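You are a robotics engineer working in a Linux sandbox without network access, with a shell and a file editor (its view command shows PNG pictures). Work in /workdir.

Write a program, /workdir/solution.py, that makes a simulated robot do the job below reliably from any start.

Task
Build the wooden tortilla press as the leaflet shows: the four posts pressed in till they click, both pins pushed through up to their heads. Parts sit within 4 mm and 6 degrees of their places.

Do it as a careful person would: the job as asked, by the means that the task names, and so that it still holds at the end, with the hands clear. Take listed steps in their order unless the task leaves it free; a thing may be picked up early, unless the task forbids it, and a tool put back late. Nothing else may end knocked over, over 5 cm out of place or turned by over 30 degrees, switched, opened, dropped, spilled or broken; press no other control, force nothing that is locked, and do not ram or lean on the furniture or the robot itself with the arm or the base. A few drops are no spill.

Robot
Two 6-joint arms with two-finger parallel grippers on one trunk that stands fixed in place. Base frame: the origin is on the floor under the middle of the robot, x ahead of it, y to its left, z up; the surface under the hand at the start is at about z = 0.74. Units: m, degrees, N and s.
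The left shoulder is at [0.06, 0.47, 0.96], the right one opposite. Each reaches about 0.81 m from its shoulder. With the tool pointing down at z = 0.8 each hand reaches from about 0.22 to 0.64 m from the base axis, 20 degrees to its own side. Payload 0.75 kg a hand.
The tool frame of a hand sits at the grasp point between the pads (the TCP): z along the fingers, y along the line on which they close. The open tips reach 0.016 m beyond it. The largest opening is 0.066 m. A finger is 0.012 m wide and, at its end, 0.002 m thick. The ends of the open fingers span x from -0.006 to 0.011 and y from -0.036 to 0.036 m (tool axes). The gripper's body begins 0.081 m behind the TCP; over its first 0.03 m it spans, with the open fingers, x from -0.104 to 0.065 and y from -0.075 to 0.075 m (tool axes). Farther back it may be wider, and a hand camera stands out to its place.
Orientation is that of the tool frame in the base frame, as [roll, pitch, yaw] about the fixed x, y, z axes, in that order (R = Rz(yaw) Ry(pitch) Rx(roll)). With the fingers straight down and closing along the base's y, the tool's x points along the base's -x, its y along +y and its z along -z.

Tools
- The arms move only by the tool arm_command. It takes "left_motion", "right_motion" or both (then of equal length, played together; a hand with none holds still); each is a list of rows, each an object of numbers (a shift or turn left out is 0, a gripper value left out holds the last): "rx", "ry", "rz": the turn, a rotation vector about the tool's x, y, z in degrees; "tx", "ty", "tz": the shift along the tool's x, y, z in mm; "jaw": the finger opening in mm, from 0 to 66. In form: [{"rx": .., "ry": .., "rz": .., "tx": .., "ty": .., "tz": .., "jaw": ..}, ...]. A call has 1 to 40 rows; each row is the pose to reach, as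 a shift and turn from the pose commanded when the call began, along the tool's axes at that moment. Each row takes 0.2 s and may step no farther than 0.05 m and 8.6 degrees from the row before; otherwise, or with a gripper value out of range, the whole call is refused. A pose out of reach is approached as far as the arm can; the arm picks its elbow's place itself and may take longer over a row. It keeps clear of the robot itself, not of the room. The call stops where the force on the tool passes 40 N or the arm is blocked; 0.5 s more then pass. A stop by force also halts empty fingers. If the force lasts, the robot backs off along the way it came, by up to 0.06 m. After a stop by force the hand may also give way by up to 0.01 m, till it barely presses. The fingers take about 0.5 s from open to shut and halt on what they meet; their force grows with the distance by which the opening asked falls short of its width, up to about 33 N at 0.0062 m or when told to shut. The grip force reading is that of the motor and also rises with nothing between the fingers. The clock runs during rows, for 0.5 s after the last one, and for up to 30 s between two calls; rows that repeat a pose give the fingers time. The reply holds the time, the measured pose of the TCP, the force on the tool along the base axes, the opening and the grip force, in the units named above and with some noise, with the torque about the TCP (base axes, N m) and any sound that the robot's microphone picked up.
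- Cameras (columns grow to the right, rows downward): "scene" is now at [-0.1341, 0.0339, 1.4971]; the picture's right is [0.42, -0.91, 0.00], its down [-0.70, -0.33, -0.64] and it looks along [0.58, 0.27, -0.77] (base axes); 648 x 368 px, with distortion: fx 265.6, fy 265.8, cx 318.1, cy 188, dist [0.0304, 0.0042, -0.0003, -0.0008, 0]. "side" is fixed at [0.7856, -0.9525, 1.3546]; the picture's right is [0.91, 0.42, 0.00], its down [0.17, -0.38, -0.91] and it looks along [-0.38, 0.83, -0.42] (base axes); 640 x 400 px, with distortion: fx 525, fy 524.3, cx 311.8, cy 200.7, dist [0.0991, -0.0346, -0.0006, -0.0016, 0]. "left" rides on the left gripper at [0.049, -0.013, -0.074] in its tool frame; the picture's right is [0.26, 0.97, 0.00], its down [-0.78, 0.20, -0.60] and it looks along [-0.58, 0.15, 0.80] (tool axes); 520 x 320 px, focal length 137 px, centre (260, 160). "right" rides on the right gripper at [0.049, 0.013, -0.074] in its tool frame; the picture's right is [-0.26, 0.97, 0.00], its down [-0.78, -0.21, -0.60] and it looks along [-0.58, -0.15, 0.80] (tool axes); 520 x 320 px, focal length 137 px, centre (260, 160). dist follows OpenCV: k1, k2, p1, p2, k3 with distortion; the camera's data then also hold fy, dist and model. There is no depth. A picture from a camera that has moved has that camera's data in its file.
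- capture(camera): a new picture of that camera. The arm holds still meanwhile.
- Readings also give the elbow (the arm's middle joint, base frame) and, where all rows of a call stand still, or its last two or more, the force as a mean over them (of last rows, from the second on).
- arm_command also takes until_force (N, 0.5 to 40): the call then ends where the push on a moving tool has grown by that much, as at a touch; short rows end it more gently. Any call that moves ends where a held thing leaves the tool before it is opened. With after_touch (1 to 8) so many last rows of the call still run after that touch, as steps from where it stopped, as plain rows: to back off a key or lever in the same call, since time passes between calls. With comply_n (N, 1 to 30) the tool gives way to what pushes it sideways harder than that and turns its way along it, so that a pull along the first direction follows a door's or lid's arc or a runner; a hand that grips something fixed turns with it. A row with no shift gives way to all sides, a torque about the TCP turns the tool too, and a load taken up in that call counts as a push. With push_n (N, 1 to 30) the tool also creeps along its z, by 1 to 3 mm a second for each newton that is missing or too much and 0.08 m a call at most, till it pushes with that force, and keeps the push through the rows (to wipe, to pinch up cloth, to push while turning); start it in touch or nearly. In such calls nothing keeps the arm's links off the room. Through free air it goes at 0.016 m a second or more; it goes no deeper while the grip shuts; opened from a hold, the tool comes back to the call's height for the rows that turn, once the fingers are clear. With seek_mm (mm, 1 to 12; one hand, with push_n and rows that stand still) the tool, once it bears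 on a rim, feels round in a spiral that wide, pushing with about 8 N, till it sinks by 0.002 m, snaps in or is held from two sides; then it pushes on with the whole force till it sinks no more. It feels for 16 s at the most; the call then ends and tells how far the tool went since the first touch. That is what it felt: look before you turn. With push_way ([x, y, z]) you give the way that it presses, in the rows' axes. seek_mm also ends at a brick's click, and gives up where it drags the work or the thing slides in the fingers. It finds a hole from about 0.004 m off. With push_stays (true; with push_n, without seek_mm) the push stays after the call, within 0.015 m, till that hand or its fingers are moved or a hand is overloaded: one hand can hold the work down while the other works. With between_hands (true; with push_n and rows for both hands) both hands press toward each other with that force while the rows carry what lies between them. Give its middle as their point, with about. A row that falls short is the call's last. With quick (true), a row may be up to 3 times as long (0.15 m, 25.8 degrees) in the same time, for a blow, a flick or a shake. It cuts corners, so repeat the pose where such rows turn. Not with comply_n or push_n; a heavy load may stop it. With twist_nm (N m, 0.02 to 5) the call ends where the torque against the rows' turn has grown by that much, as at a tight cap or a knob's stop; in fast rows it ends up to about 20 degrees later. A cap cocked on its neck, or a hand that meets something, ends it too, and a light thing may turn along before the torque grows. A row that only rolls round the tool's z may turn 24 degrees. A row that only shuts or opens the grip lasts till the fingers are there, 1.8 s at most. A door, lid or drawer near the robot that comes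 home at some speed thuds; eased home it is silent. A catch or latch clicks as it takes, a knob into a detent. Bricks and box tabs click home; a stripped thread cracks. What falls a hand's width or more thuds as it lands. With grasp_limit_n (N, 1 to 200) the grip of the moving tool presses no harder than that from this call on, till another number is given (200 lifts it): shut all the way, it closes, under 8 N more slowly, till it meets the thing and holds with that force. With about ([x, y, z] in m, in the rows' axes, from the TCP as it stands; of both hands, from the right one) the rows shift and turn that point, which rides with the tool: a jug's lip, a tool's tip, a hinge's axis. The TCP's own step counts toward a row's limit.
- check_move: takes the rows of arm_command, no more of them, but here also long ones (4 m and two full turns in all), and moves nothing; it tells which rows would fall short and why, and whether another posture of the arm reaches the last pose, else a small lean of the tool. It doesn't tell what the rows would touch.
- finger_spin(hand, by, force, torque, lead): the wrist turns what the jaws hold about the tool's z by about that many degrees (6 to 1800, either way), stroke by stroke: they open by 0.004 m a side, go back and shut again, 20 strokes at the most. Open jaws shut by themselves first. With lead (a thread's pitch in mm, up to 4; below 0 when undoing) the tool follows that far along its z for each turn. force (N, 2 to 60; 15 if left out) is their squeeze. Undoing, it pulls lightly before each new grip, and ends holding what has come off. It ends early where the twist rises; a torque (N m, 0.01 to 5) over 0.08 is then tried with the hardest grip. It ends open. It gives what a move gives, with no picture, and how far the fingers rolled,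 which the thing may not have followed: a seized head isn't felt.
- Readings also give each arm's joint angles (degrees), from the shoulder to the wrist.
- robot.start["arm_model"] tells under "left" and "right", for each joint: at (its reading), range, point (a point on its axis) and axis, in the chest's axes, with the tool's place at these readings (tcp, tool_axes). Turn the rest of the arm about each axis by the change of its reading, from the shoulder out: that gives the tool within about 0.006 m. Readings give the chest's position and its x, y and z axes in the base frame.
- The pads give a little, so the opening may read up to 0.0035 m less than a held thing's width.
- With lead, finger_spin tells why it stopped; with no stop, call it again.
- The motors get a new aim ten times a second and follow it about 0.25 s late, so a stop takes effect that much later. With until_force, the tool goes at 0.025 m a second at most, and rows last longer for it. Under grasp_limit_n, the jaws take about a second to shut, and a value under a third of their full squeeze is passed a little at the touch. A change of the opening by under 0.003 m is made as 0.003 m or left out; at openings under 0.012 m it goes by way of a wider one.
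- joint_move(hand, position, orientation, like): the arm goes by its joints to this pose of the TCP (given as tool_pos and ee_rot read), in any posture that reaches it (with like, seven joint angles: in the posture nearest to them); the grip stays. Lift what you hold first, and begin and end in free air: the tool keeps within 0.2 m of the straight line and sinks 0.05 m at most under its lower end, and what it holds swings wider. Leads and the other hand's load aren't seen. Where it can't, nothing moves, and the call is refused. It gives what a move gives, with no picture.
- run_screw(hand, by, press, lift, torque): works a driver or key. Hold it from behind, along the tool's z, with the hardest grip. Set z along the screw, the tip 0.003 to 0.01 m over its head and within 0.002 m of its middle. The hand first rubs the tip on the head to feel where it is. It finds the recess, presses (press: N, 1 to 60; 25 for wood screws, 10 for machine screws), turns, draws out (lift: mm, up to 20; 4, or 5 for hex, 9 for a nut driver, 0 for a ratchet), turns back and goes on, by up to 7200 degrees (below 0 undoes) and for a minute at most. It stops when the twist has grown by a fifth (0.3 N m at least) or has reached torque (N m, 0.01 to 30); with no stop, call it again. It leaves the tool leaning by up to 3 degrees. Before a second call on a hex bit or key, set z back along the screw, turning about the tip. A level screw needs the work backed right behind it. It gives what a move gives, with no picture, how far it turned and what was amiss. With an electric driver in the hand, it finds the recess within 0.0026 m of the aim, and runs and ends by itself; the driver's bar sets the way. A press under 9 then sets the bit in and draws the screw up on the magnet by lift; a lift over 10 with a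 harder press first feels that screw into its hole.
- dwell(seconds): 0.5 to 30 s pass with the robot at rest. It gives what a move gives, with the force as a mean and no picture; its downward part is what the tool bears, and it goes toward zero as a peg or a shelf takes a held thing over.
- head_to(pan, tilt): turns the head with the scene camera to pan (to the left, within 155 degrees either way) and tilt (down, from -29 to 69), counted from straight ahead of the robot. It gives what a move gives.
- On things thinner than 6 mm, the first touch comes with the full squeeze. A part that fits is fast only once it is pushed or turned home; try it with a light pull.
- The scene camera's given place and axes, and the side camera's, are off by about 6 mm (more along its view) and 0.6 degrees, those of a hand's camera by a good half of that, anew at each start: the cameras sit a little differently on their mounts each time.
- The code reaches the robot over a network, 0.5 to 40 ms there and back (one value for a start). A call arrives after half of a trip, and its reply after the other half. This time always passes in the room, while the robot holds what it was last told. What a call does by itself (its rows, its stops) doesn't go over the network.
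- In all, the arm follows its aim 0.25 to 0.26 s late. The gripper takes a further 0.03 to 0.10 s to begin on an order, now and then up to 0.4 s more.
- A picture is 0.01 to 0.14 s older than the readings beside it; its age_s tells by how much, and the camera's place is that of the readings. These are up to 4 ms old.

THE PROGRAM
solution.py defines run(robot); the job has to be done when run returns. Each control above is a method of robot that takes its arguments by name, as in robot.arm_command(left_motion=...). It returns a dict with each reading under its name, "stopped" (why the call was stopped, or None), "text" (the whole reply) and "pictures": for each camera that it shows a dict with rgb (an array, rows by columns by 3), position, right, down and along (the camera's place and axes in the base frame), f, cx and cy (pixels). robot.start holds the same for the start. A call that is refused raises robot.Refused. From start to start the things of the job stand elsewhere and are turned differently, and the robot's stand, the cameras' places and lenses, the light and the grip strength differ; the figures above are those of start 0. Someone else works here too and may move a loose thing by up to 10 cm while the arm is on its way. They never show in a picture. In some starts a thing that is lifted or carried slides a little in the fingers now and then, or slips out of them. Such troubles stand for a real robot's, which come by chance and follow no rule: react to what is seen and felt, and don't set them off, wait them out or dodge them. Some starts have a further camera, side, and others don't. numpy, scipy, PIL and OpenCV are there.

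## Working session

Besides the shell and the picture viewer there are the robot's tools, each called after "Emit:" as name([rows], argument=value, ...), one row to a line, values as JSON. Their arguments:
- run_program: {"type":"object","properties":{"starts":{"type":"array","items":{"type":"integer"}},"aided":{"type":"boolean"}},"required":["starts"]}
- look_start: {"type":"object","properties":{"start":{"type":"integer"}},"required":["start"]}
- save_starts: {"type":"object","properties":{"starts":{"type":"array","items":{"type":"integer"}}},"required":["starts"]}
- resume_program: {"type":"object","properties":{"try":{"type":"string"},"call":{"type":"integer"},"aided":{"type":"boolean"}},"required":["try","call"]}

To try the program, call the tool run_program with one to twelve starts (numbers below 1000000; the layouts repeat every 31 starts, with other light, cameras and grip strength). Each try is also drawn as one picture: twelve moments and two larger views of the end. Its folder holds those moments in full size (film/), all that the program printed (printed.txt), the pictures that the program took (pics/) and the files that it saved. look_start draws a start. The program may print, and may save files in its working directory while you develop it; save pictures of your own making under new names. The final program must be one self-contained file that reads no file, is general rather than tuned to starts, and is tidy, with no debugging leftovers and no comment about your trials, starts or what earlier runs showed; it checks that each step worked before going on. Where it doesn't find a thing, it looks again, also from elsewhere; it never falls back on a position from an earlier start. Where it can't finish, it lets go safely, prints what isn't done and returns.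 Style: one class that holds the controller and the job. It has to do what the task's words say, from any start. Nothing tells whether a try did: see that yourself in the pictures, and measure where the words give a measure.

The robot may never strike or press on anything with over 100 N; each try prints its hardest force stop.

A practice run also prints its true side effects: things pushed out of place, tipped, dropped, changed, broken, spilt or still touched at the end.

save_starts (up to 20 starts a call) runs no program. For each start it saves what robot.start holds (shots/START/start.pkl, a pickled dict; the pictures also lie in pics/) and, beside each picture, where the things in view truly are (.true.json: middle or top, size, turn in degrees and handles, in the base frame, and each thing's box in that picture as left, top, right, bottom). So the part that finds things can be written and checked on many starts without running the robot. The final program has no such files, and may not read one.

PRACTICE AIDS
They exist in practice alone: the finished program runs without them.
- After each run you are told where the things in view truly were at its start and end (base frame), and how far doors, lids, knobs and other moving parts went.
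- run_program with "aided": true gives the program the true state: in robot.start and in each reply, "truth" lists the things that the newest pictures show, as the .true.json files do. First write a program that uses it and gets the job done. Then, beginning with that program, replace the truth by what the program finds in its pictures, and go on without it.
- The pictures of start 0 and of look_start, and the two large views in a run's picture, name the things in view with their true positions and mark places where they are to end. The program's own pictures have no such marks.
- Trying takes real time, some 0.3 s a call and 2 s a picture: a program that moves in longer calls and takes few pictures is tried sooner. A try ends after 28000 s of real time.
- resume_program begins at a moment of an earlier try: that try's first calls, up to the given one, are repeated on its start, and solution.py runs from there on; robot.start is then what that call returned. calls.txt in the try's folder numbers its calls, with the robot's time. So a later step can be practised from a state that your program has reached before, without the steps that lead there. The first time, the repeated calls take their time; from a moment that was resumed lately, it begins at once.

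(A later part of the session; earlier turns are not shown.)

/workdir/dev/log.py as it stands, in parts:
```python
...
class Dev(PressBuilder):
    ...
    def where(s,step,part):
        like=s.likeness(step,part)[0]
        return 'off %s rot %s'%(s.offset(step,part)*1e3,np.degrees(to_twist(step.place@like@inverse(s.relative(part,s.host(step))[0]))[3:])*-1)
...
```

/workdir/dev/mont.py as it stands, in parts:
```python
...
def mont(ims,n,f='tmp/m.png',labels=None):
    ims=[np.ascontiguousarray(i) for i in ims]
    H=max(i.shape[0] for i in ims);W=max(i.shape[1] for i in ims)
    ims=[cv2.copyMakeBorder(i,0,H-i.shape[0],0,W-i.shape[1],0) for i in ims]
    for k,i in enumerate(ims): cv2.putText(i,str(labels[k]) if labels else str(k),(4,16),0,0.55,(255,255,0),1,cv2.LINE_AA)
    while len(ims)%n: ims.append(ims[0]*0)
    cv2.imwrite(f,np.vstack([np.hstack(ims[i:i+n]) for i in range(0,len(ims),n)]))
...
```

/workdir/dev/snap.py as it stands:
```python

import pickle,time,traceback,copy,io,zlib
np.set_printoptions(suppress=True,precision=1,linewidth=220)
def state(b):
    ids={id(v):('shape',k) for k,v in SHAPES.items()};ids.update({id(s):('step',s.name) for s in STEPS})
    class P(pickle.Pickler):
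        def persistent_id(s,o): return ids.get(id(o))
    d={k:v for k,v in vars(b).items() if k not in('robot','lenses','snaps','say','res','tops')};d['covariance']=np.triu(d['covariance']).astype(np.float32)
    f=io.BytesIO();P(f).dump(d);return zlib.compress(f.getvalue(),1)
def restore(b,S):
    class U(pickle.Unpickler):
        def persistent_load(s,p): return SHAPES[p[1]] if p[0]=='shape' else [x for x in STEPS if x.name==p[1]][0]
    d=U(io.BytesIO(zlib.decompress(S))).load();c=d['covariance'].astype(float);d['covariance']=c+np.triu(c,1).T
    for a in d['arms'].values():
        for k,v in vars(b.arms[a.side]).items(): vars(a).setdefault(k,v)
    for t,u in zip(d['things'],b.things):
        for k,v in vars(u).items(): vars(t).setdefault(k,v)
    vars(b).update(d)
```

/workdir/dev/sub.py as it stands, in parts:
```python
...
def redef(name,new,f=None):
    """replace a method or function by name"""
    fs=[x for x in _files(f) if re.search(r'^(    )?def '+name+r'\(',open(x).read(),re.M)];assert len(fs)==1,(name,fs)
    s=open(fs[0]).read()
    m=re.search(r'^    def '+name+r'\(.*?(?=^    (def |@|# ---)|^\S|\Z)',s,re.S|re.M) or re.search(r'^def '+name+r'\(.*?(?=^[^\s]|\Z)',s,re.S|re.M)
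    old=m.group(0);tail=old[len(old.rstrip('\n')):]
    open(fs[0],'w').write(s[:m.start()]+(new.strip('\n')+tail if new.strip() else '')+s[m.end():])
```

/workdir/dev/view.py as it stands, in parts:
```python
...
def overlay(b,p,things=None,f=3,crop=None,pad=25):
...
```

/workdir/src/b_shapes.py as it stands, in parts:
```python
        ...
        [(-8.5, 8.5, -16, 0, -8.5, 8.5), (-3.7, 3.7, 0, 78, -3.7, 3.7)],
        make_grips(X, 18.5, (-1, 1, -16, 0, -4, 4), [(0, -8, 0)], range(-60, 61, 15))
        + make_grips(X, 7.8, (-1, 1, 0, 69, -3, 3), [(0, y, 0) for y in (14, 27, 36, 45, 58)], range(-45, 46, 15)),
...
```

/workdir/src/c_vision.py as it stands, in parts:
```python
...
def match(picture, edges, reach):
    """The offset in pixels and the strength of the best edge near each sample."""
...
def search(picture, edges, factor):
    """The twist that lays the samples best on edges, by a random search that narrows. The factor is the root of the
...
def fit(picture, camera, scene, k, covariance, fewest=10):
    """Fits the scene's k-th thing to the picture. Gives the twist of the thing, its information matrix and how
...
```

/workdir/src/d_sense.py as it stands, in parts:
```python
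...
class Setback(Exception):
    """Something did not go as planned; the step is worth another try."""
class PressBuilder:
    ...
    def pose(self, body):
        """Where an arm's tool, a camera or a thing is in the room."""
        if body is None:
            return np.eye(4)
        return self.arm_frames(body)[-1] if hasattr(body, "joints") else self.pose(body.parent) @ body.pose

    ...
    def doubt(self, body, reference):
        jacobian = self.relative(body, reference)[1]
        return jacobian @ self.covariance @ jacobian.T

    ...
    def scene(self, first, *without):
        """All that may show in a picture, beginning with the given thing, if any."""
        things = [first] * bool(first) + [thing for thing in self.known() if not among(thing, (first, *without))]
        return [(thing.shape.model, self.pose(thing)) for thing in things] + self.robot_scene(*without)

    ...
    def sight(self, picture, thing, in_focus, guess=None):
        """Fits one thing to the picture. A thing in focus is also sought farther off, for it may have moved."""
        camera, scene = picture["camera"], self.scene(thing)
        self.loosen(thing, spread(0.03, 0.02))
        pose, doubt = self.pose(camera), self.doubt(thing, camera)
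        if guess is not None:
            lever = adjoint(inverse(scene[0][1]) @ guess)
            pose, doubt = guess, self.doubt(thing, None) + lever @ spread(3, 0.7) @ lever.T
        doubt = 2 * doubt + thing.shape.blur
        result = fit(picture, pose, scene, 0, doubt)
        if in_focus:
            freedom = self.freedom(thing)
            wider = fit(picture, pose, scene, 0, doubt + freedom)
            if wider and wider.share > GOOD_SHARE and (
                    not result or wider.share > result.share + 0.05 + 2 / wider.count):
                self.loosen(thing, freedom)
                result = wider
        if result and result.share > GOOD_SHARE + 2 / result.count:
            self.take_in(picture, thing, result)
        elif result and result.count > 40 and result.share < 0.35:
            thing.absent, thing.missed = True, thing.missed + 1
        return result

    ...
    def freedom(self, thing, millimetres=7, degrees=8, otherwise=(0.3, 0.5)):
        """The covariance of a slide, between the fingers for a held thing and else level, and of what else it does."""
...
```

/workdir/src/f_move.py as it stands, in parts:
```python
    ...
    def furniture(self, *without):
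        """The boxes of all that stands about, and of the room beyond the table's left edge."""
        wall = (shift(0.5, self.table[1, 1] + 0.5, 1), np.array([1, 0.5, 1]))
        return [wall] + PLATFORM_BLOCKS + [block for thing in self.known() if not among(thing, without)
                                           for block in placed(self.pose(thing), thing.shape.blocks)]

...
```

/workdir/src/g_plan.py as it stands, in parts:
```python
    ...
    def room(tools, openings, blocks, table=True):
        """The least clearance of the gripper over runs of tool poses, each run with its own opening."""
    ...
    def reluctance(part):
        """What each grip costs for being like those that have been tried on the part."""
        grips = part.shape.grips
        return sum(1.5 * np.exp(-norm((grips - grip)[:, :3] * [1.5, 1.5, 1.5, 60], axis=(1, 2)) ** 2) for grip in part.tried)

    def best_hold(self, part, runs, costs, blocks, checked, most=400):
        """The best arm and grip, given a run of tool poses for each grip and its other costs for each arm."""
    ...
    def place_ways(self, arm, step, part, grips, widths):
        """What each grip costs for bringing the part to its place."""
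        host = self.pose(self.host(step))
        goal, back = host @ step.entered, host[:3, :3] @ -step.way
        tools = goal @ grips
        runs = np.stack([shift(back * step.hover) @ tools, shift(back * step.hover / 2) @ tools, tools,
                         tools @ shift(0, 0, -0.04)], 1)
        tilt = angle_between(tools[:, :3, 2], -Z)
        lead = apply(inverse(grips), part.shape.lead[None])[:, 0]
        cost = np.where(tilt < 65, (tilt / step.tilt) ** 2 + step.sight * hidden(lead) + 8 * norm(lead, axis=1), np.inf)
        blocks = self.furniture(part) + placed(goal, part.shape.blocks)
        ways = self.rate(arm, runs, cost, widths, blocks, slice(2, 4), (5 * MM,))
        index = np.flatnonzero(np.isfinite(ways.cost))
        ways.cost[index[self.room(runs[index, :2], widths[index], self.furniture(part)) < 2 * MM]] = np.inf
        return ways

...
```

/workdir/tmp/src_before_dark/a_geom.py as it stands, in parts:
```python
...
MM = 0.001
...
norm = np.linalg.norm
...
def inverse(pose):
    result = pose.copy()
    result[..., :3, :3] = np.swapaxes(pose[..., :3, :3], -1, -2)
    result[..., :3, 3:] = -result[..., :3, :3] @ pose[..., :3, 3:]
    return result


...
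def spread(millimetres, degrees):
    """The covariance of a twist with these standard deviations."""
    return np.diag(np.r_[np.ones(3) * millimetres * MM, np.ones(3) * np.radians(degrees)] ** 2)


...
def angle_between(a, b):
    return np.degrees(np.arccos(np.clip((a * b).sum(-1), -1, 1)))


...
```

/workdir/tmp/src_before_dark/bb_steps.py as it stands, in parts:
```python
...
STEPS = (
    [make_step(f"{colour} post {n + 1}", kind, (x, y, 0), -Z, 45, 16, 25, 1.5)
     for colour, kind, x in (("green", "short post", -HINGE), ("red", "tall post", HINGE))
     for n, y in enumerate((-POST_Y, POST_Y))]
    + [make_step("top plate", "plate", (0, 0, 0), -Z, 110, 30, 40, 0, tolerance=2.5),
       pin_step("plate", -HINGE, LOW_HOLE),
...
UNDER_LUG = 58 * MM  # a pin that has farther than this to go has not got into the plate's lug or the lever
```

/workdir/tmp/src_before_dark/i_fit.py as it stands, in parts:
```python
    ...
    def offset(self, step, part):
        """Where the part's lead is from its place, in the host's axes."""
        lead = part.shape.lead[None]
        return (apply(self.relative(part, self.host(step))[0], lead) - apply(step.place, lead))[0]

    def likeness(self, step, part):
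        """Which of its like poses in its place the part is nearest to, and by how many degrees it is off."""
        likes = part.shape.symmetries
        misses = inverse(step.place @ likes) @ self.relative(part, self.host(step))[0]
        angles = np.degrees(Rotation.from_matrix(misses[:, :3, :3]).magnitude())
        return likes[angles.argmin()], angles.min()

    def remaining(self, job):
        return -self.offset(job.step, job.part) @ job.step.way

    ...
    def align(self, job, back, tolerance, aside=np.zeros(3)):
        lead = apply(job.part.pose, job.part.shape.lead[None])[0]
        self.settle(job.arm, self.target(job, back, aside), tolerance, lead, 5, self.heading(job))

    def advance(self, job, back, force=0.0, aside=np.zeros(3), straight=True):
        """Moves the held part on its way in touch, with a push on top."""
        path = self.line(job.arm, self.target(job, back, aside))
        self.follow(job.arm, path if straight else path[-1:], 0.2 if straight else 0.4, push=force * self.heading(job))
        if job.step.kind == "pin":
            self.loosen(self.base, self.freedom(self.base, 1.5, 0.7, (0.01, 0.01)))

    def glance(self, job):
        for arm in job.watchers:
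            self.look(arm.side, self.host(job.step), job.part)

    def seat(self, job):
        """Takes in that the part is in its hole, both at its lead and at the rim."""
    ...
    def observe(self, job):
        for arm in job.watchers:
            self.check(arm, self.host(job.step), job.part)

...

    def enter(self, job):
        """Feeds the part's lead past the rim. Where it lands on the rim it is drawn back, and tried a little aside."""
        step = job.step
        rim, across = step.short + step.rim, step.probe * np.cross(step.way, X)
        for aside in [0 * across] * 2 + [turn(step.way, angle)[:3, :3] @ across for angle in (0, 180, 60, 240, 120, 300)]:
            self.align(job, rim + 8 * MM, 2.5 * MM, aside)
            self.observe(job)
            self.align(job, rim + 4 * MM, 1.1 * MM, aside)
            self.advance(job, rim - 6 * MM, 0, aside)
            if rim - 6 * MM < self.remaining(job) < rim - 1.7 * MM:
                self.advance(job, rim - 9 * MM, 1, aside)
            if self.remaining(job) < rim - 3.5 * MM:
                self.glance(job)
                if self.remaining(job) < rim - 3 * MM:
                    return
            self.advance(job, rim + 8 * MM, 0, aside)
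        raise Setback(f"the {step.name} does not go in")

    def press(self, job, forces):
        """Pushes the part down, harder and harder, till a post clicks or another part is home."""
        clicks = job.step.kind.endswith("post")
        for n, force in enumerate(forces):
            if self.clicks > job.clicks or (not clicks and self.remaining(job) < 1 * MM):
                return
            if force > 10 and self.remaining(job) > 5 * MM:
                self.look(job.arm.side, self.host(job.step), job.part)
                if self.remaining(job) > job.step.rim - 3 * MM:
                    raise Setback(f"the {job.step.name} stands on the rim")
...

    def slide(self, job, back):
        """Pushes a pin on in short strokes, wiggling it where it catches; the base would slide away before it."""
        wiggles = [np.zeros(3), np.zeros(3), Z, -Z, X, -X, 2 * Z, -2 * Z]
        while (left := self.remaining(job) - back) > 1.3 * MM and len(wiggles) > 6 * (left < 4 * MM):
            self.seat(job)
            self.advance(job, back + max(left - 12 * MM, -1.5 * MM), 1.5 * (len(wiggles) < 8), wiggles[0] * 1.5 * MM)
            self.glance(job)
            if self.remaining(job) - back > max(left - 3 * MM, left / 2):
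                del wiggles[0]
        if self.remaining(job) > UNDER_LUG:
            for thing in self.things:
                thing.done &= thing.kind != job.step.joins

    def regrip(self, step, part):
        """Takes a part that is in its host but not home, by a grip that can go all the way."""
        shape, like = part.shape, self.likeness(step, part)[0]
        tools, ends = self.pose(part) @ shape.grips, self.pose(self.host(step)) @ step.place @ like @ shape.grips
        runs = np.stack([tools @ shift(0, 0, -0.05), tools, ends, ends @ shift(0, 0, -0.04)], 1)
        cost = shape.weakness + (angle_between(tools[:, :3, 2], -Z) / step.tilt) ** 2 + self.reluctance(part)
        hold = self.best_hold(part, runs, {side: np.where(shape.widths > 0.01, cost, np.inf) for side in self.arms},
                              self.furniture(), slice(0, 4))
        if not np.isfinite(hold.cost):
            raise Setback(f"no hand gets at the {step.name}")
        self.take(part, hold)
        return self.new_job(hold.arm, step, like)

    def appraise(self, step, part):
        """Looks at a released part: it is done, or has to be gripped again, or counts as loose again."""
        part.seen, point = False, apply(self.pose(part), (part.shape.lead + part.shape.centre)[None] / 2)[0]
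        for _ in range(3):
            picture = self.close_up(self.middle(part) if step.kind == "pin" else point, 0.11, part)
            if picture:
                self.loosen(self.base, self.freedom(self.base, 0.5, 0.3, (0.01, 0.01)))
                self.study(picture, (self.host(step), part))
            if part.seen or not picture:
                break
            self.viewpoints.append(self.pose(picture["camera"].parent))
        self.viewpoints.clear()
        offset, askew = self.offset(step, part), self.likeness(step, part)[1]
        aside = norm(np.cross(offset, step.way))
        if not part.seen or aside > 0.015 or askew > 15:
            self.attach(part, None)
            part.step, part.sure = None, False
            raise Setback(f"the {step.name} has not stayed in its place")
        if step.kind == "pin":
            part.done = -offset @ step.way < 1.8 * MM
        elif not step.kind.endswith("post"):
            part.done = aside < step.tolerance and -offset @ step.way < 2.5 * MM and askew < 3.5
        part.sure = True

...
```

```bash
cd /workdir && cat > dev/pinstat.py <<'EOF'
import sys,glob,re
for f in sorted(sum([glob.glob(f'runs/{r}_start*/log.txt') for r in sys.argv[1:]],[])):
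    L=open(f).read().split('\n');i=0;ho=0;name=''
    for i,l in enumerate(L):
        if 'pick pin' in l: ho=0;grips=[]
        if 'hand_over' in l and 'pin' in l: ho+=1
        if 'close: miss' in l: g=re.search(r'grip at (.*) w',l).group(1)
        if re.search(r'approach \w+ pin',l):
            j=i+1
            while j<len(L) and not re.search('slide|SETBACK',L[j]): j+=1
            seg=L[i:j]
            tries=sum('adv to 72' in x for x in seg)
            sp=[re.search(r'\*pin:(\S+ \S+)',x).group(1) for x in seg if re.search(r'\*pin:\d',x)][:2]
            d=[]
            for x in seg:
                m=re.search(r'mid est \[(.*?)\] true \[(.*?)\] yaw (\S+) tilt (\S+)',x)
                if m: e,t=[list(map(float,m.group(k).split())) for k in (1,2)];d.append('(%.1f %.1f %.1f y%s t%s)'%(e[0]-t[0],e[1]-t[1],e[2]-t[2],m.group(3),m.group(4)))
            print(f[5:-8].ljust(12),l.split()[0],l.split()[3][:1],l.split()[-1],'ho',ho,'tries',tries,'FAIL' if 'SETBACK' in L[min(j,len(L)-1)] else '',sp,*d[:2])
EOF
./py dev/pinstat.py 017 018 019
```

```text
017_start1   355 l plate ho 0 tries 1  [] (1.3 -0.7 0.0 y0 t16) (1.2 -0.3 -0.6 y-1 t16)
017_start1   499 r lever ho 0 tries 1  ['0.77/80(0.5mm 0.5d)', '0.85/69(0.5mm 1.5d)'] (0.9 0.7 -0.5 y0 t30) (1.2 0.4 -0.1 y-1 t30)
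017_start28  270 r plate ho 0 tries 1  ['0.75/74(0.5mm 0.6d)', '0.87/66(0.2mm 0.5d)'] (-1.3 0.8 -0.4 y0 t1) (-2.1 0.8 0.4 y1 t2)
017_start28  425 l lever ho 1 tries 7 FAIL [] (-0.9 -0.5 -1.5 y3 t136) (-0.2 -1.4 -1.8 y3 t136)
017_start28  481 l lever ho 1 tries 7 FAIL [] (2.6 2.6 -2.7 y3 t136) (0.9 0.1 -2.8 y3 t136)
017_start28  551 l lever ho 0 tries 1  [] (1.1 1.0 -0.8 y0 t135) (1.2 0.5 -0.1 y0 t136)
017_start7   263 l plate ho 0 tries 1  [] (-1.4 -0.9 -0.5 y0 t1) (-1.1 -0.9 -0.9 y1 t0)
017_start7   336 l plate ho 0 tries 1 FAIL ['0.72/71(0.2mm 0.7d)', '0.80/65(0.6mm 0.7d)'] (-1.0 -0.1 -1.1 y-1 t46) (-0.9 0.7 -0.4 y-1 t46)
017_start7   366 l plate ho 0 tries 4  [] (0.4 0.1 0.5 y-3 t49) (0.7 1.1 2.4 y-4 t48)
017_start7   523 l plate ho 0 tries 1  [] (0.8 1.0 -6.2 y-1 t19) (-0.2 1.3 -7.3 y4 t20)
017_start7   563 l plate ho 0 tries 1  [] (0.3 0.7 -5.4 y-15 t134) (-0.6 2.2 -7.7 y-23 t130)
017_start7   615 l plate ho 0 tries 1  [] (0.6 0.2 0.4 y9 t109) (0.1 -0.1 -0.9 y8 t109)
017_start8   322 l plate ho 0 tries 1  ['0.78/33(5.7mm 2.4d)', '0.48/25(0.4mm 0.1d)[7mm'] (-0.2 -0.2 1.2 y0 t15) (-1.1 1.2 -1.8 y2 t15)
017_start8   517 l lever ho 0 tries 1  [] (-0.6 -1.6 2.1 y1 t6) (-0.7 -1.3 1.3 y1 t6)
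018_start0   332 l plate ho 0 tries 1  [] (-1.4 1.5 1.9 y1 t15) (-1.4 1.0 1.6 y1 t15)
018_start0   524 l lever ho 0 tries 3  [] (-1.5 -0.7 -1.0 y0 t20) (-0.5 -1.7 -1.8 y0 t20)
018_start18  366 l plate ho 0 tries 1  [] (0.0 0.7 0.6 y1 t2) (-0.2 0.7 0.5 y1 t3)
018_start18  524 l lever ho 0 tries 1  [] (-0.1 -0.1 2.1 y1 t35) (-0.1 -0.5 1.4 y1 t35)
018_start19  319 l plate ho 0 tries 1  [] (0.4 -0.3 0.8 y0 t16) (-0.1 0.0 0.8 y0 t15)
018_start19  492 l lever ho 0 tries 1  [] (0.2 -0.1 1.4 y0 t14) (0.2 -0.3 1.0 y0 t15)
018_start5   275 l plate ho 0 tries 1  [] (-0.3 0.4 1.3 y1 t14) (-0.7 -0.1 0.6 y1 t14)
018_start5   440 l lever ho 0 tries 1  [] (0.8 0.7 1.6 y0 t30) (0.1 0.6 0.6 y0 t30)
019_start10  311 l plate ho 0 tries 1  [] (0.4 0.5 1.4 y0 t15) (0.3 0.8 2.0 y1 t15)
019_start10  444 l lever ho 1 tries 8 FAIL ['0.90/51(2.8mm 6.3d)', '0.89/49(1.8mm 1.3d)'] (0.2 0.2 0.2 y1 t104) (-0.6 1.7 2.0 y20 t104)
019_start10  540 l lever ho 3 tries 4  [] (-0.2 0.0 2.4 y4 t125) (0.2 0.1 2.7 y4 t125)
019_start11  293 l plate ho 0 tries 1  [] (0.0 -0.6 0.4 y1 t1) (-0.6 -0.4 0.2 y0 t2)
019_start11  415 r lever ho 0 tries 1  [] (-0.2 -0.4 0.5 y2 t15) (-0.2 0.1 0.4 y0 t15)
019_start12  300 l plate ho 0 tries 1  [] (2.0 -0.3 0.4 y1 t44) (0.5 -0.4 -0.3 y0 t43)
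019_start12  466 r lever ho 0 tries 2  ['0.91/82(2.2mm 0.4d)', '0.81/88(0.4mm 0.3d)'] (-0.2 -0.6 1.2 y0 t15) (0.0 0.8 1.5 y0 t15)
019_start13  283 l plate ho 0 tries 1  [] (-0.6 0.0 0.4 y0 t1) (-0.5 0.4 0.3 y0 t1)
019_start13  391 l lever ho 0 tries 1  [] (-0.5 -0.2 1.3 y0 t16) (0.0 0.2 1.0 y0 t15)
019_start17  314 l plate ho 0 tries 2  [] (0.7 0.5 0.1 y0 t2) (1.4 0.3 -0.8 y-1 t2)
019_start17  451 l lever ho 0 tries 1  [] (-0.5 0.8 -1.3 y-2 t47) (0.3 1.0 -1.1 y-1 t46)
019_start2   314 l plate ho 0 tries 1  [] (-0.1 -0.2 1.7 y1 t1) (0.4 -1.0 1.3 y1 t0)
019_start2   490 l lever ho 0 tries 1  [] (0.6 0.1 0.2 y1 t45) (0.2 0.0 0.1 y1 t45)
019_start20  358 l plate ho 0 tries 1  ['0.77/73(1.0mm 0.4d)', '0.86/70(0.8mm 0.8d)'] (-0.1 0.2 -0.1 y0 t15) (0.3 -1.5 0.4 y0 t15)
019_start20  476 l lever ho 0 tries 1  ['0.62/64(0.7mm 0.9d)', '0.62/60(1.6mm 0.9d)'] (-0.1 -1.6 1.0 y0 t17) (0.6 -0.4 0.7 y0 t17)
019_start21  390 l plate ho 0 tries 1  [] (0.3 0.7 0.8 y0 t15) (-0.1 0.7 0.2 y0 t15)
019_start21  518 l lever ho 0 tries 1  ['0.75/82(0.6mm 0.2d)', '0.64/83(0.3mm 0.5d)'] (0.2 0.2 1.1 y1 t30) (0.1 0.0 0.8 y1 t31)
019_start3   314 l plate ho 0 tries 1  [] (0.2 0.6 1.1 y0 t14) (0.1 0.4 0.8 y0 t14)
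019_start3   451 r lever ho 0 tries 8 FAIL [] (-0.5 -0.8 1.5 y1 t30) (-0.4 -0.9 1.1 y-1 t29)
019_start3   504 r lever ho 0 tries 6  [] (0.7 -0.4 0.3 y-1 t30) (0.4 0.0 0.5 y-1 t30)
019_start4   282 l plate ho 0 tries 5  [] (-1.9 -0.7 -2.3 y0 t17) (-2.2 -0.2 -3.1 y0 t17)
019_start4   468 r lever ho 0 tries 1  [] (-0.7 -0.1 1.7 y0 t15) (-0.2 0.4 1.2 y0 t15)
019_start6   314 l plate ho 0 tries 1  ['0.84/88(1.4mm 0.2d)', '0.83/94(0.4mm 0.6d)'] (-1.3 0.6 -0.5 y0 t18) (-1.8 2.4 0.3 y1 t18)
019_start6   545 l lever ho 0 tries 1  [] (-0.3 -0.5 0.0 y-1 t30) (0.0 -0.5 -1.3 y0 t30)
019_start9   323 l plate ho 0 tries 1  [] (0.6 -0.7 0.9 y0 t14) (0.6 -0.8 0.7 y0 t15)
019_start9   454 l lever ho 0 tries 1  [] (-0.8 -0.3 1.3 y0 t33) (-0.7 0.2 1.7 y1 t32)
```

```bash
cd /workdir && awk '$1>=438 && $1<=561' runs/019_start3/log.txt | grep -vE "look" | cut -c1-170 | head -70; echo; awk '$1>=270 && $1<=320' runs/019_start4/log.txt | grep -vE "look" | cut -c1-170
```

```text
438   669 appraised lever True off [-1.  -0.6 -1.9] rot [ 0.1  0.3 -0.1] mid est [-10.3  -0.5  78.8] true [-10.   -0.9  79. ] yaw 0 tilt 0 base [0.309, 0.133] -95.0
438   669 ATTEMPT pin of the lever
438   669 pick pin right
448   684   close: miss [-0.6 -0.  -0.7  0.   0.2  0.1] grip at [ 0. 40. 12.] z [ 0.  0. -1.] w 0.0078 cost 1.4
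449   685   closed 6.7 33.4
451   687 approach right pin of the lever
453   689      mid est [102.3 -97.2  81.5] true [102.8 -96.4  80. ] yaw 1 tilt 30 base [0.309, 0.133] -95.0
453   689 enter right
455   691      mid est [102.6 -88.3  79.1] true [103.  -87.4  78. ] yaw -1 tilt 29 base [0.309, 0.133] -95.0
459   695   adv to 72 F0: off [ -0.5 -78.7  -0.7] rot [-0.  -0.   0.2] F [ 5.  -3.9  0.9] w 6.7
460   696   adv to 86 F0: off [ -1.9 -86.6  -0.9] rot [0.2 0.1 0.1] F [-5.6  2.9 -2.1] w 6.7
461   696      mid est [100.1 -86.3  79.4] true [ 99.8 -85.6  79. ] yaw -1 tilt 29 base [0.309, 0.133] -95.0
464   700   adv to 72 F0: off [ -0.1 -78.2  -0.5] rot [-0.1  0.   0.2] F [ 6.8 -3.6  0. ] w 6.7
465   702   adv to 86 F0: off [ -0.8 -87.3  -0.7] rot [ 0.1 -0.1  0.1] F [-7.4  2.5 -1.8] w 6.7
466   702      mid est [100.6 -87.4  79.4] true [ 99.9 -86.6  78. ] yaw -1 tilt 29 base [0.309, 0.133] -95.0
469   705   adv to 72 F0: off [ -0.2 -78.2  -4.2] rot [-0.4 -0.4  0.6] F [ 6.  -4.   1.2] w 6.7
470   707   adv to 86 F0: off [  1.6 -78.9  -5.6] rot [ 0.4 -0.4 -0.5] F [-7.   3.9 -2.5] w 6.7
472   708      mid est [101.2 -83.7  81.2] true [100.8 -84.5  81. ] yaw -1 tilt 29 base [0.309, 0.133] -95.0
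474   710   adv to 72 F0: off [ -0.3 -78.    0.4] rot [-0.2 -0.4  0.2] F [ 5.6 -3.   1. ] w 6.7
475   712   adv to 86 F0: off [  0.8 -86.1   1.8] rot [-0.  -0.3  0.2] F [-6.3  1.4 -1.8] w 6.7
477   713      mid est [100.4 -86.5  78.6] true [ 99.9 -86.6  78. ] yaw -1 tilt 29 base [0.309, 0.133] -95.0
482   719   adv to 72 F0: off [ -4.  -78.1  -2.6] rot [-0.5 -0.1  0.8] F [ 6.5 -4.8  0. ] w 6.7
483   720   adv to 86 F0: off [ -2.4 -85.1  -1.8] rot [ 0.1  0.  -0. ] F [-6.3  1.8 -2.2] w 6.7
485   721      mid est [104.4 -85.   81.8] true [103.8 -85.3  81. ] yaw -1 tilt 30 base [0.309, 0.133] -95.0
487   724   adv to 72 F0: off [  0.7 -78.    0.1] rot [-0.3 -0.2  0.3] F [ 7.2 -3.5  0.4] w 6.7
488   725   adv to 86 F0: off [  1.9 -86.1   1.6] rot [ 0.2 -0.1  0. ] F [-6.2  1.6 -2.4] w 6.7
490   726      mid est [ 98.9 -86.   82. ] true [ 98.8 -85.7  81. ] yaw -1 tilt 30 base [0.309, 0.133] -95.0
492   728   adv to 72 F0: off [ -4.1 -78.2   1.1] rot [-0.2 -0.3  0.5] F [ 5.4 -3.   0.6] w 6.7
493   730   adv to 86 F0: off [ -1.1 -85.4   1.7] rot [0.3 0.  0.1] F [-5.4  1.6 -1.3] w 6.7
495   731      mid est [103.9 -85.6  79.4] true [103.8 -85.3  79. ] yaw -1 tilt 30 base [0.309, 0.133] -95.0
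498   735   adv to 72 F0: off [  2.5 -77.9  -1.9] rot [-0.1  0.1  0.4] F [ 6.1 -2.5  1. ] w 6.7
499   736   adv to 86 F0: off [  0.9 -85.6  -2.1] rot [0.1 0.2 0.1] F [-4.7  1.7 -0.2] w 6.7
499   736 SETBACK the pin of the lever does not go in @ carry_out > enter
499   736 ATTEMPT pin of the lever
499   736 recover
500   738   adv to 97 F0: off [  0.8 -96.6  -0.2] rot [-0.1  0.1  0. ] F [-6.5  2.2 -0.9] w 6.7
500   738 withdraw left
502   739 withdraw right
504   742 approach right pin of the lever
506   743      mid est [101.4 -96.   79.3] true [100.7 -95.6  79. ] yaw -1 tilt 30 base [0.309, 0.133] -95.0
506   743 enter right
508   744      mid est [101.2 -85.5  78.5] true [100.8 -85.5  78. ] yaw -1 tilt 30 base [0.309, 0.133] -95.0
512   749   adv to 72 F0: off [ -0.4 -78.   -0.5] rot [-0.3 -0.2  0.6] F [ 6.2 -3.6  1. ] w 6.7
513   750   adv to 86 F0: off [ -0.1 -87.3   0.7] rot [ 0.2 -0.2  0.2] F [-6.4  2.6 -1.7] w 6.7
514   750      mid est [101.7 -87.1  80.7] true [101.9 -86.4  80. ] yaw -1 tilt 30 base [0.309, 0.133] -95.0
516   752   adv to 72 F0: off [ -0.3 -78.1   0.7] rot [-0.1 -0.3  0.5] F [ 6.  -3.3  0.9] w 6.7
517   754   adv to 86 F0: off [ -1.  -86.1   0.1] rot [ 0.2 -0.2  0.4] F [-6.5  0.9 -2.5] w 6.7
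520   756      mid est [101.1 -85.9  78. ] true [100.8 -85.5  78. ] yaw -1 tilt 30 base [0.309, 0.133] -95.0
526   762   adv to 72 F0: off [ -1.2 -77.8  -4. ] rot [-0.2 -0.2  0.3] F [ 5.9 -4.7  1.7] w 6.7
527   764   adv to 86 F0: off [  0.8 -79.1  -4.1] rot [ 0.4 -0.2 -0.3] F [-7.5  3.1 -2.6] w 6.7
531   766      mid est [101.4 -85.7  82.6] true [100.8 -85.5  82. ] yaw -2 tilt 30 base [0.309, 0.133] -95.0
536   772   adv to 72 F0: off [ -1.3 -78.    1.3] rot [-0.3 -0.3  0.6] F [ 4.7 -2.6 -0.5] w 6.7
537   773   adv to 86 F0: off [ -0.5 -86.4   2.7] rot [ 0.1 -0.2  0.4] F [-6.6  1.8 -1. ] w 6.7
539   774      mid est [ 99.9 -85.5  78. ] true [ 99.8 -85.6  78. ] yaw -1 tilt 30 base [0.309, 0.133] -95.0
543   779   adv to 72 F0: off [ -3.3 -78.   -2.3] rot [-0.1  0.1  0.3] F [ 5.9 -4.1 -0.2] w 6.7
544   780   adv to 86 F0: off [ -2.8 -86.4  -0.5] rot [-0.  -0.1  0.1] F [-5.7  1.6 -2.2] w 6.7
546   781      mid est [104.3 -86.1  82. ] true [103.8 -85.3  82. ] yaw -1 tilt 30 base [0.309, 0.133] -95.0
549   785   adv to 72 F0: off [  1.6 -74.3   2.4] rot [ 0.1 -0.1 -0. ] F [ 5.8 -2.8  2.1] w 6.7
550   786   adv to 69 F1: off [  1.6 -63.9   3.2] rot [0.8 0.3 0.2] F [ 3.2 -1.3  0. ] w 6.7
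551   786 slide right 
552   788   adv to 53 F0: off [ -0.  -53.7  -0.1] rot [-0.2  0.3 -0. ] F [ 5.  -2.6  0.4] w 6.7
554   789   adv to 50 F0: off [  0.1 -51.7   0. ] rot [0.1 0.1 0.1] F [ 5.2 -3.2  0.3] w 6.7
555   789 release right
561   801 appraised pin of the lever False off [  0.1 -52.6   1.4] rot [ 4.4  0.  -0.4] mid est [101.5 -52.1  77.8] true [101.8 -50.3  78. ] yaw 3 tilt 28 base [0.309, 0.
561   801 ATTEMPT pin of the lever
561   801 regrip pin of the lever pin

271   435 appraised top plate True off [ 0.3  2.  -1. ] rot [-0.3 -0.4 -0.6] mid est [-15.4   1.   22.5] true [-14.    0.8  23. ] yaw 0 tilt 0 base [0.397, 0.059] -91.0
271   435 ATTEMPT pin of the plate
271   435      cpu onward 5.7
271   435 pick pin left
279   451   close: miss [ 1.2  1.8  2.  -0.1  0.2 -0.1] grip at [-6.  -4.  10.4] z [ 0.5  0.  -0.9] w 0.0185 cost 2.8
280   452   closed 17.7 33.3
282   453 approach left pin of the plate
285   460      mid est [-101.3  -93.4   32.7] true [-99.4 -92.7  35. ] yaw 0 tilt 17 base [0.397, 0.059] -91.0
285   460 enter left
288   463      mid est [-101.7  -85.9   30.9] true [-99.5 -85.7  34. ] yaw 0 tilt 17 base [0.397, 0.059] -91.0
291   467   adv to 72 F0: off [  2.1 -78.4  -0.4] rot [-0.3  0.2 -0.3] F [-3.9 -6.6  1.2] w 17.5
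292   468   adv to 86 F0: off [  1.3 -85.7   3.2] rot [ 0.2 -0.2 -0.2] F [ 3.9  3.5 -2.1] w 17.5
294   469      mid est [-102.3  -86.3   30.7] true [-100.5  -85.8   34. ] yaw 1 tilt 17 base [0.397, 0.059] -91.0
296   471   adv to 72 F0: off [  2.5 -77.9  -1.4] rot [-0.4  0.3 -0.4] F [-4.6 -5.6  0.9] w 17.5
297   473   adv to 86 F0: off [  1.2 -85.4   3.8] rot [ 0.4 -0.4  0.1] F [ 3.8  2.7 -3.6] w 17.5
299   474      mid est [-101.5  -86.9   29. ] true [-101.5  -86.8   32. ] yaw 1 tilt 17 base [0.398, 0.058] -91.0
301   476   adv to 72 F0: off [  2.8 -78.1  -4.3] rot [-0.3  0.3 -0.6] F [-4.4 -6.4  2.6] w 17.5
302   478   adv to 86 F0: off [  1.4 -84.9  -0.6] rot [ 0.2 -0.2 -0.1] F [ 2.5  2.6 -2. ] w 17.5
305   479      mid est [-102.1  -86.7   32.3] true [-102.5  -86.8   36. ] yaw 1 tilt 17 base [0.398, 0.058] -91.0
309   484   adv to 72 F0: off [  2.7 -77.7   0.4] rot [-0.6  0.3 -0.3] F [-4.6 -7.1  1.4] w 17.5
310   485   adv to 86 F0: off [  1.2 -85.4   4.1] rot [ 0.  -0.3 -0.3] F [ 3.3  4.  -2.5] w 17.5
312   486      mid est [-103.8  -86.1   29.1] true [-102.5  -86.8   32. ] yaw 1 tilt 17 base [0.398, 0.059] -91.0
314   489   adv to 72 F0: off [ -0.8 -75.2  -3.4] rot [-0.3  0.3 -0.4] F [-1.4 -3.  -0.4] w 17.5
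315   490   adv to 69 F1: off [ -1.  -67.5  -1.4] rot [ 0.4  0.1 -0.9] F [-1.3 -2.7 -0.7] w 17.5
316   490 slide left 
317   491   adv to 56 F0: off [  1.  -56.7  -0.3] rot [ 0.1  0.  -0.5] F [-3.4 -3.1  0.6] w 17.5
319   493   adv to 50 F0: off [  0.4 -52.2  -0.2] rot [ 0.   0.1 -0. ] F [-3.1 -3.6  0.1] w 17.5
320   493 release left
```

```bash
cd /workdir && cat dev/view.py | head -60; cat dev/pinfit.py
```

```text
import sys,os
from dev.load import *
from PIL import Image
exec(open('/workdir/dev/snap.py').read())
from dev.mont import mont
_c={}
def runlog(run):
    if run not in _c: _c[run]=pickle.load(open(f'/workdir/runs/{run}/log.pkl','rb'))
    return _c[run]
def loadpic(run,n,cam):
    caps=[c[0] for c in runlog(run)['calls'] if c[1]=='capture' and c[2]['camera']==cam];fs=sorted(glob.glob(f'/workdir/runs/{run}/pics/*_{cam}.png'),key=lambda f:int(os.path.basename(f).split('_')[0]))
    f=fs[len(fs)-len(caps):][caps.index(n)][:-4] if n else fs[0][:-4];j=json.load(open(f+'.json'));p=dict(j);p['rgb']=np.array(Image.open(f+'.png').convert('RGB'));return p
def at(run,n):
    L=runlog(run);S,foc,cam=L['snaps'][n];s=int(run.split('start')[1])%31
    st=pickle.load(open(f'/workdir/shots/{s}/start.pkl','rb'));st['pictures']=L['lenses']
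    b=PressBuilder(Record(start=st));restore(b,S);p=loadpic(run,n,cam);p['camera']=b.cameras[cam];return b,p,[b.things[i] for i in foc]
def top(run,n):
    L=runlog(run);st=pickle.load(open('/workdir/shots/0/start.pkl','rb'));st['pictures']=L['lenses']
    b=PressBuilder(Record(start=st));restore(b,L['tops'][n][0] if n in L['tops'] else L['snaps'][n][0]);return b
def truth_at(run,n): return [c[3].get('truth',[]) for c in runlog(run)['calls'] if c[0]<=n and c[1]=='capture'][-1]
def overlay(b,p,things=None,f=3,crop=None,pad=25):
    im=cv2.resize(p['rgb'][...,::-1],None,fx=f,fy=f,interpolation=cv2.INTER_CUBIC);px=[]
    for t in things or b.known():
        e=outline(p,b.pose(p['camera']),b.scene(t),0)
        if len(e.pixels)<2: continue
        d,s=match(p,e,1.5);px+=list(e.pixels)
        for u,dd,ss in zip(e.pixels,d,s):
            col=(255,0,0) if ss<.035 else (0,255,0) if abs(dd)<.8 else (255,0,255)
            cv2.circle(im,tuple(np.round(((u+.5)*f-.5)*8).astype(int)),8,col,-1,cv2.LINE_AA,3)
    if crop:
        m=(np.min(px,0)+np.max(px,0))/2 if px else np.array([260,100]);x0=int(np.clip(m[0]-crop[0]/2,0,im.shape[1]/f-crop[0])*f);y0=int(np.clip(m[1]-crop[1]/2,0,im.shape[0]/f-crop[1])*f)
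        im=im[y0:y0+crop[1]*f,x0:x0+crop[0]*f]
    return im
if __name__=='__main__':
    # run:n[:kind] ...
    ims=[];f=int(os.environ.get('F',3));W=os.environ.get('W','170,130');crop=tuple(map(int,W.split(','))) if W!='0' else None
    for a in sys.argv[1:]:
        run,n,*k=a.split(':');b,p,foc=at(run,int(n));b.study(p,foc)
        th=[t for t in b.known() if t.kind.replace(' ','_') in k] if k and k!=['all'] else None if k else foc
        if k and len(k)==2 and k[1].isdigit(): th=[th[int(k[1])]]
        ims.append(overlay(b,p,th,f,crop))
    mont(ims,int(os.environ.get('N',3)),labels=sys.argv[1:])
# shares and errors of pin fits in logged looks: ./py dev/pinfit.py run...
from dev.view import *
rows=[]
for run in sys.argv[1:]:
    L=runlog(run)
    for n,(S,foc,cam) in sorted(L['snaps'].items()):
        if cam=='scene' or not any(INVENTORY[i]=='pin' for i in foc): continue
        b,p,foc=at(run,n);pin=[t for t in foc if t.kind=='pin'][0]
        if pin.parent is p['camera'].parent: continue
        res={};old=b.sight
        def sight(pic,th,f,g=None):
            r=old(pic,th,f,g);res[id(th)]=r;return r
        b.sight=sight;T=truth_at(run,n)
        def err():
            for k in('base','board'):
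                B=[t for t in T if NAMES.get(t['name'])==k];ref=[t for t in b.things if t.kind==k][0]
                if B: break
            else: return None
            if truth_error(b,pin,T)[0]>30: return None
            t=min([t for t in T if t['name']=='steel pin'],key=lambda t:norm(t['centre']-b.middle(pin)));P=truth_poses(B[0])[1][0]
            if norm(t['centre']-P[:3,3])>.2: return None
            e=b.relative(pin,ref)[0];d=apply(e,pin.shape.model.middle[None])[0]-apply(inverse(P),np.array([t['centre']]))[0]
            return np.r_[d*1e3,(np.degrees(np.arctan2(e[1,1],e[0,1]))-90-t['yaw']+B[0]['yaw']+90)%180-90,np.degrees(np.arcsin(e[2,1]))]
        b.study(p,foc);r=res.get(id(pin));kind='held' if is_held(pin) else 'in' if pin.step else 'loose'
        rows.append((kind,r.share if r else 0,err()))
        if os.environ.get('V'): print(run,n,kind,'%.2f'%rows[-1][1],r and r.count,rows[-1][2])
for k in('loose','held','in'):
    s=np.array([r[1] for r in rows if r[0]==k]);e=np.array([r[2] for r in rows if r[0]==k and r[2] is not None])
    print(k,len(s),'share pct',np.percentile(s,[5,25,50,75]),'rms',np.sqrt((e**2).mean(0)),'mean',e.mean(0))
```

```bash
cd /workdir && cat > tmp/t1.py <<'EOF'
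from dev.view import *
ims=[]
b,p,foc=at('019_start10',448)
pin=foc[1]
ims.append(overlay(b,p,[pin],6,(90,70)))
b.sight(p,foc[0],True)
sc=b.scene(pin);d=2*b.doubt(pin,p['camera'])+pin.shape.blur
print(np.sqrt(np.diag(d))*[1e3,1e3,1e3,57,57,57])
for dd in (d,d+b.freedom(pin)):
    r=fit(p,b.pose(p['camera']),sc,0,dd);print(r.share,r.count,r.twist*[1e3,1e3,1e3,57,57,57])
    print(np.sqrt(np.diag(np.linalg.inv(r.information+np.linalg.inv(spread(30,30)))))*[1e3,1e3,1e3,57,57,57])
print(inverse(r.relative)[:3,3]*1e3, b.pose(pin)[:3,:3])
b.sight(p,pin,True)
ims.append(overlay(b,p,[pin],6,(90,70)))
mont(ims,2)
EOF
./py tmp/t1.py
```

```text
[1.7 1.4 1.2 1.3 1.2 1.6]
0.8144806021030614 49 [-0.3  0.2  0.8 -0.3 -0.  -0.2]
[ 2.1  2.1  1.3  3.2 13.7  4.8]
0.8497688877349505 49 [ 1.   1.9  1.7 -2.4 -0.   5.7]
[ 1.6  1.5  0.9  1.9 10.7  1.6]
[-107.5 -109.9  -65.5] [[-0.  -0.1  1. ]
 [-0.   1.   0.1]
 [-1.  -0.  -0. ]]
```

View /workdir/tmp/m.png

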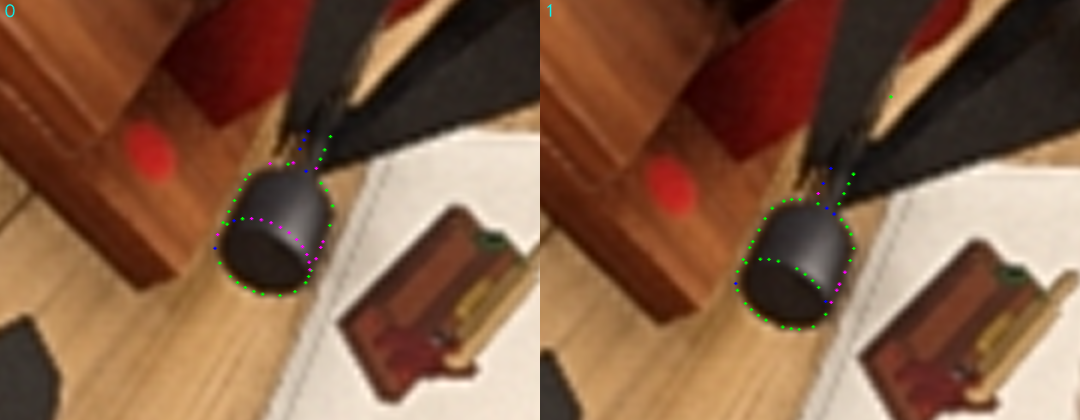

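```bash
cd /workdir && cat > tmp/ed.py <<'EOF'
from dev.sub import *
sub("wider.share > result.share + 0.05 + 2 / wider.count","wider.share > result.share + 0.05 + 4 / wider.count")
redef('enter','''
    def enter(self, job):
        """Feeds the part's lead past the rim. Where it lands on the rim it is drawn back, and tried where the hole
        is then likeliest to be."""
        step, rim = job.step, job.step.short + job.step.rim
        spots = np.array(np.meshgrid(*[np.linspace(-3, 3, 31)] * 2)).reshape(2, -1).T @ [X, np.cross(step.way, X)]
        catch = np.exp(-(norm(spots[:, None] - spots, axis=2) / 0.7) ** 4)
        chance, drift, spots = (1 + norm(spots, axis=1) ** 2) ** -2.5, np.zeros(3), spots * step.probe
        for _ in range(12):
            aside = spots[(catch @ chance).argmax()] - 0.7 * drift
            self.align(job, rim + 8 * MM, 2.5 * MM, aside)
            self.observe(job)
            self.align(job, rim + 4 * MM, 1.1 * MM, aside)
            self.advance(job, rim - 6 * MM, 0, aside)
            if rim - 6 * MM < self.remaining(job) < rim - 1.7 * MM:
                self.advance(job, rim - 9 * MM, 1, aside)
            if self.remaining(job) < rim - 3.5 * MM:
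                self.glance(job)
                if self.remaining(job) < rim - 3 * MM:
                    return
            landed = self.offset(step, job.part) * (1 - np.abs(step.way))
            drift = (drift + landed - aside) / 2
            for place, trust in ((landed, 0.7), (aside, 0.3)):
                chance *= 1 - trust * catch[norm(spots - place, axis=1).argmin()]
            self.advance(job, rim + 8 * MM, 0, aside)
        raise Setback(f"the {step.name} does not go in")
''')
redef('slide','''
    def slide(self, job, back):
        """Pushes a pin on in short strokes, wiggling it where it catches; the base would slide away before it. Once
        the pin is in the far post there is nothing left to catch on."""
        wiggles = [np.zeros(3), np.zeros(3), Z, -Z, X, -X, 2 * Z, -2 * Z]
        while (left := self.remaining(job) - back) > 0.8 * MM and len(wiggles) > 6 * (left < 20 * MM):
            self.seat(job)
            self.advance(job, back + (left - 12 * MM if left > 13 * MM else -2.5 * MM), 1.5 * (len(wiggles) < 8),
                         wiggles[0] * 1.5 * MM)
            self.glance(job)
            if self.remaining(job) - back > max(left - 3 * MM, left / 2):
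                del wiggles[0]
        if self.remaining(job) > UNDER_LUG:
            for thing in self.things:
                thing.done &= thing.kind != job.step.joins
''')
sub('''        cost = shape.weakness + (angle_between(tools[:, :3, 2], -Z) / step.tilt) ** 2 + self.reluctance(part)
        hold = self.best_hold(part, runs, {side: np.where(shape.widths > 0.01, cost, np.inf) for side in self.arms},
                              self.furniture(), slice(0, 4))
''','''        tilt, gap = angle_between(tools[:, :3, 2], -Z), np.zeros(len(tools))
        index = np.flatnonzero((tilt < 72) & (shape.widths > 0.01))
        gap[index] = self.room(ends[index, None], shape.widths[index], self.furniture(part))
        cost = shape.weakness + (tilt / step.tilt) ** 2 + self.reluctance(part) + 3 * (1 - gap / 0.005).clip(0) ** 2
        hold = self.best_hold(part, runs, dict.fromkeys(self.arms, np.where(gap > 0.5 * MM, cost, np.inf)),
                              self.furniture(), slice(0, 4))
''')
sub("self.room(runs[index, :2], widths[index], self.furniture(part)) < 2 * MM","self.room(runs[index, :3], widths[index], self.furniture(part)) < 2 * MM")
sub("[(0, -8, 0)], range(-60, 61, 15))","[(0, -8, 0), (0, -11, 0)], range(-60, 61, 15))")
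sub("part.done = -offset @ step.way < 1.8 * MM","part.done = -offset @ step.way < 1.5 * MM")
EOF
./py tmp/ed.py && ./mk && cat dev/load.py && cat > tmp/t2.py <<'EOF'
from dev.view import *
import re
class Stop(Exception): pass
for s in (21,2,10,6,17,20,11,4,3,9,12,13):
    run=f'019_start{s}';seen=set()
    for l in open(f'runs/{run}/log.txt'):
        m=re.match(r' *(\d+) +\d+ regrip (pin of the \w+|lever)',l)
        if m and m.group(2) not in seen:
            seen.add(m.group(2));b=top(run,int(m.group(1)));step=[x for x in STEPS if x.name==m.group(2)][0];part=[t for t in b.things if t.step is step][0]
            part.tried=[]
            def take(p,h):
                like=b.likeness(step,part)[0];e=b.pose(b.base)@step.place@like@h.grip
                print(run,step.name,h.arm.side,'cost %.1f'%h.cost,(like@h.grip)[:3,3]*1e3,(like@h.grip)[:3,2].round(1),'gap %.1f'%(1e3*b.room(e[None,None],np.array([h.width]),b.furniture(part))[0]));raise Stop
            b.take=take
            try: b.regrip(step,part)
            except Stop: pass
            except Setback as e: print(run,e)
EOF
time ./py tmp/t2.py
```

```text
import glob,pickle,json,time
exec(''.join(open(f).read() for f in sorted(glob.glob('/workdir/src/*.py')))+open('/workdir/dev/truth.py').read())
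np.set_printoptions(suppress=True,precision=2,linewidth=200)
def shot(s):
    st=pickle.load(open(f'/workdir/shots/{s}/start.pkl','rb'))
    tr=[x for f in glob.glob(f'/workdir/shots/{s}/pics/*.true.json') for x in json.load(open(f))['things']]
    b=PressBuilder(Record(start=st));init_truth(b,tr,st['pictures']);return b,st,tr
019_start21 pin of the plate left cost 3.1 [  0.  -10.2  12.6] [ 0.   0.3 -1. ] gap 4.2
019_start21 pin of the lever left cost 2.8 [  0.  -18.   10.6] [ 0.   0.3 -1. ] gap 3.9
019_start2 pin of the plate left cost 3.2 [  0.  -10.2  12.6] [ 0.   0.3 -1. ] gap 4.1
019_start2 pin of the lever left cost 2.7 [  0.  -18.   10.6] [ 0.   0.3 -1. ] gap 4.2
019_start10 pin of the plate left cost 2.6 [  0.  -10.2  12.6] [ 0.   0.3 -1. ] gap 4.3
019_start10 pin of the lever left cost 4.3 [ -7.5 -18.    7.5] [ 0.7  0.3 -0.7] gap 4.2
019_start6 pin of the plate left cost 5.4 [  6.  -15.   10.4] [-0.5  0.  -0.9] gap 2.1
019_start6 pin of the lever left cost 2.6 [  0.  -18.   10.6] [ 0.   0.3 -1. ] gap 4.3
019_start17 pin of the plate left cost 3.3 [  2.7 -18.   10.2] [-0.2  0.3 -0.9] gap 4.0
019_start17 pin of the lever left cost 2.7 [  0.  -18.   10.6] [ 0.   0.3 -1. ] gap 4.1
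019_start20 pin of the plate left cost 2.5 [  0.  -18.   10.6] [ 0.   0.3 -1. ] gap 4.4
019_start20 pin of the lever left cost 3.4 [ -5.3 -18.    9.1] [ 0.5  0.3 -0.8] gap 4.2
019_start11 pin of the plate left cost 2.7 [  0.  -10.2  12.6] [ 0.   0.3 -1. ] gap 4.2
019_start11 pin of the lever right cost 2.7 [  0.  -18.   10.6] [ 0.   0.3 -1. ] gap 4.1
019_start4 pin of the plate left cost 2.8 [  0.  -18.   10.6] [ 0.   0.3 -1. ] gap 4.1
019_start4 pin of the lever left cost 2.9 [  0.  -18.   10.6] [ 0.   0.3 -1. ] gap 3.7
019_start3 pin of the plate left cost 3.3 [  0.  -10.2  12.6] [ 0.   0.3 -1. ] gap 4.3
019_start3 lever left cost 0.7 [-86.   0.  12.] [ 0.  0. -1.] gap 9.3
019_start3 pin of the lever right cost 2.5 [  0.  -18.   10.6] [ 0.   0.3 -1. ] gap 4.3
019_start9 pin of the plate left cost 2.5 [  0.  -18.   10.6] [ 0.   0.3 -1. ] gap 4.4
019_start9 pin of the lever left cost 2.6 [  0.  -18.   10.6] [ 0.   0.3 -1. ] gap 4.3
019_start12 pin of the plate left cost 2.7 [  0.  -18.   10.6] [ 0.   0.3 -1. ] gap 4.2
019_start12 pin of the lever right cost 2.6 [  0.  -18.   10.6] [ 0.   0.3 -1. ] gap 4.3
019_start13 pin of the plate left cost 2.6 [  0.  -18.   10.6] [ 0.   0.3 -1. ] gap 4.2
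019_start13 pin of the lever left cost 2.6 [  0.  -18.   10.6] [ 0.   0.3 -1. ] gap 4.3
real	0m8.838s
user	0m8.345s
sys	0m0.343s
```

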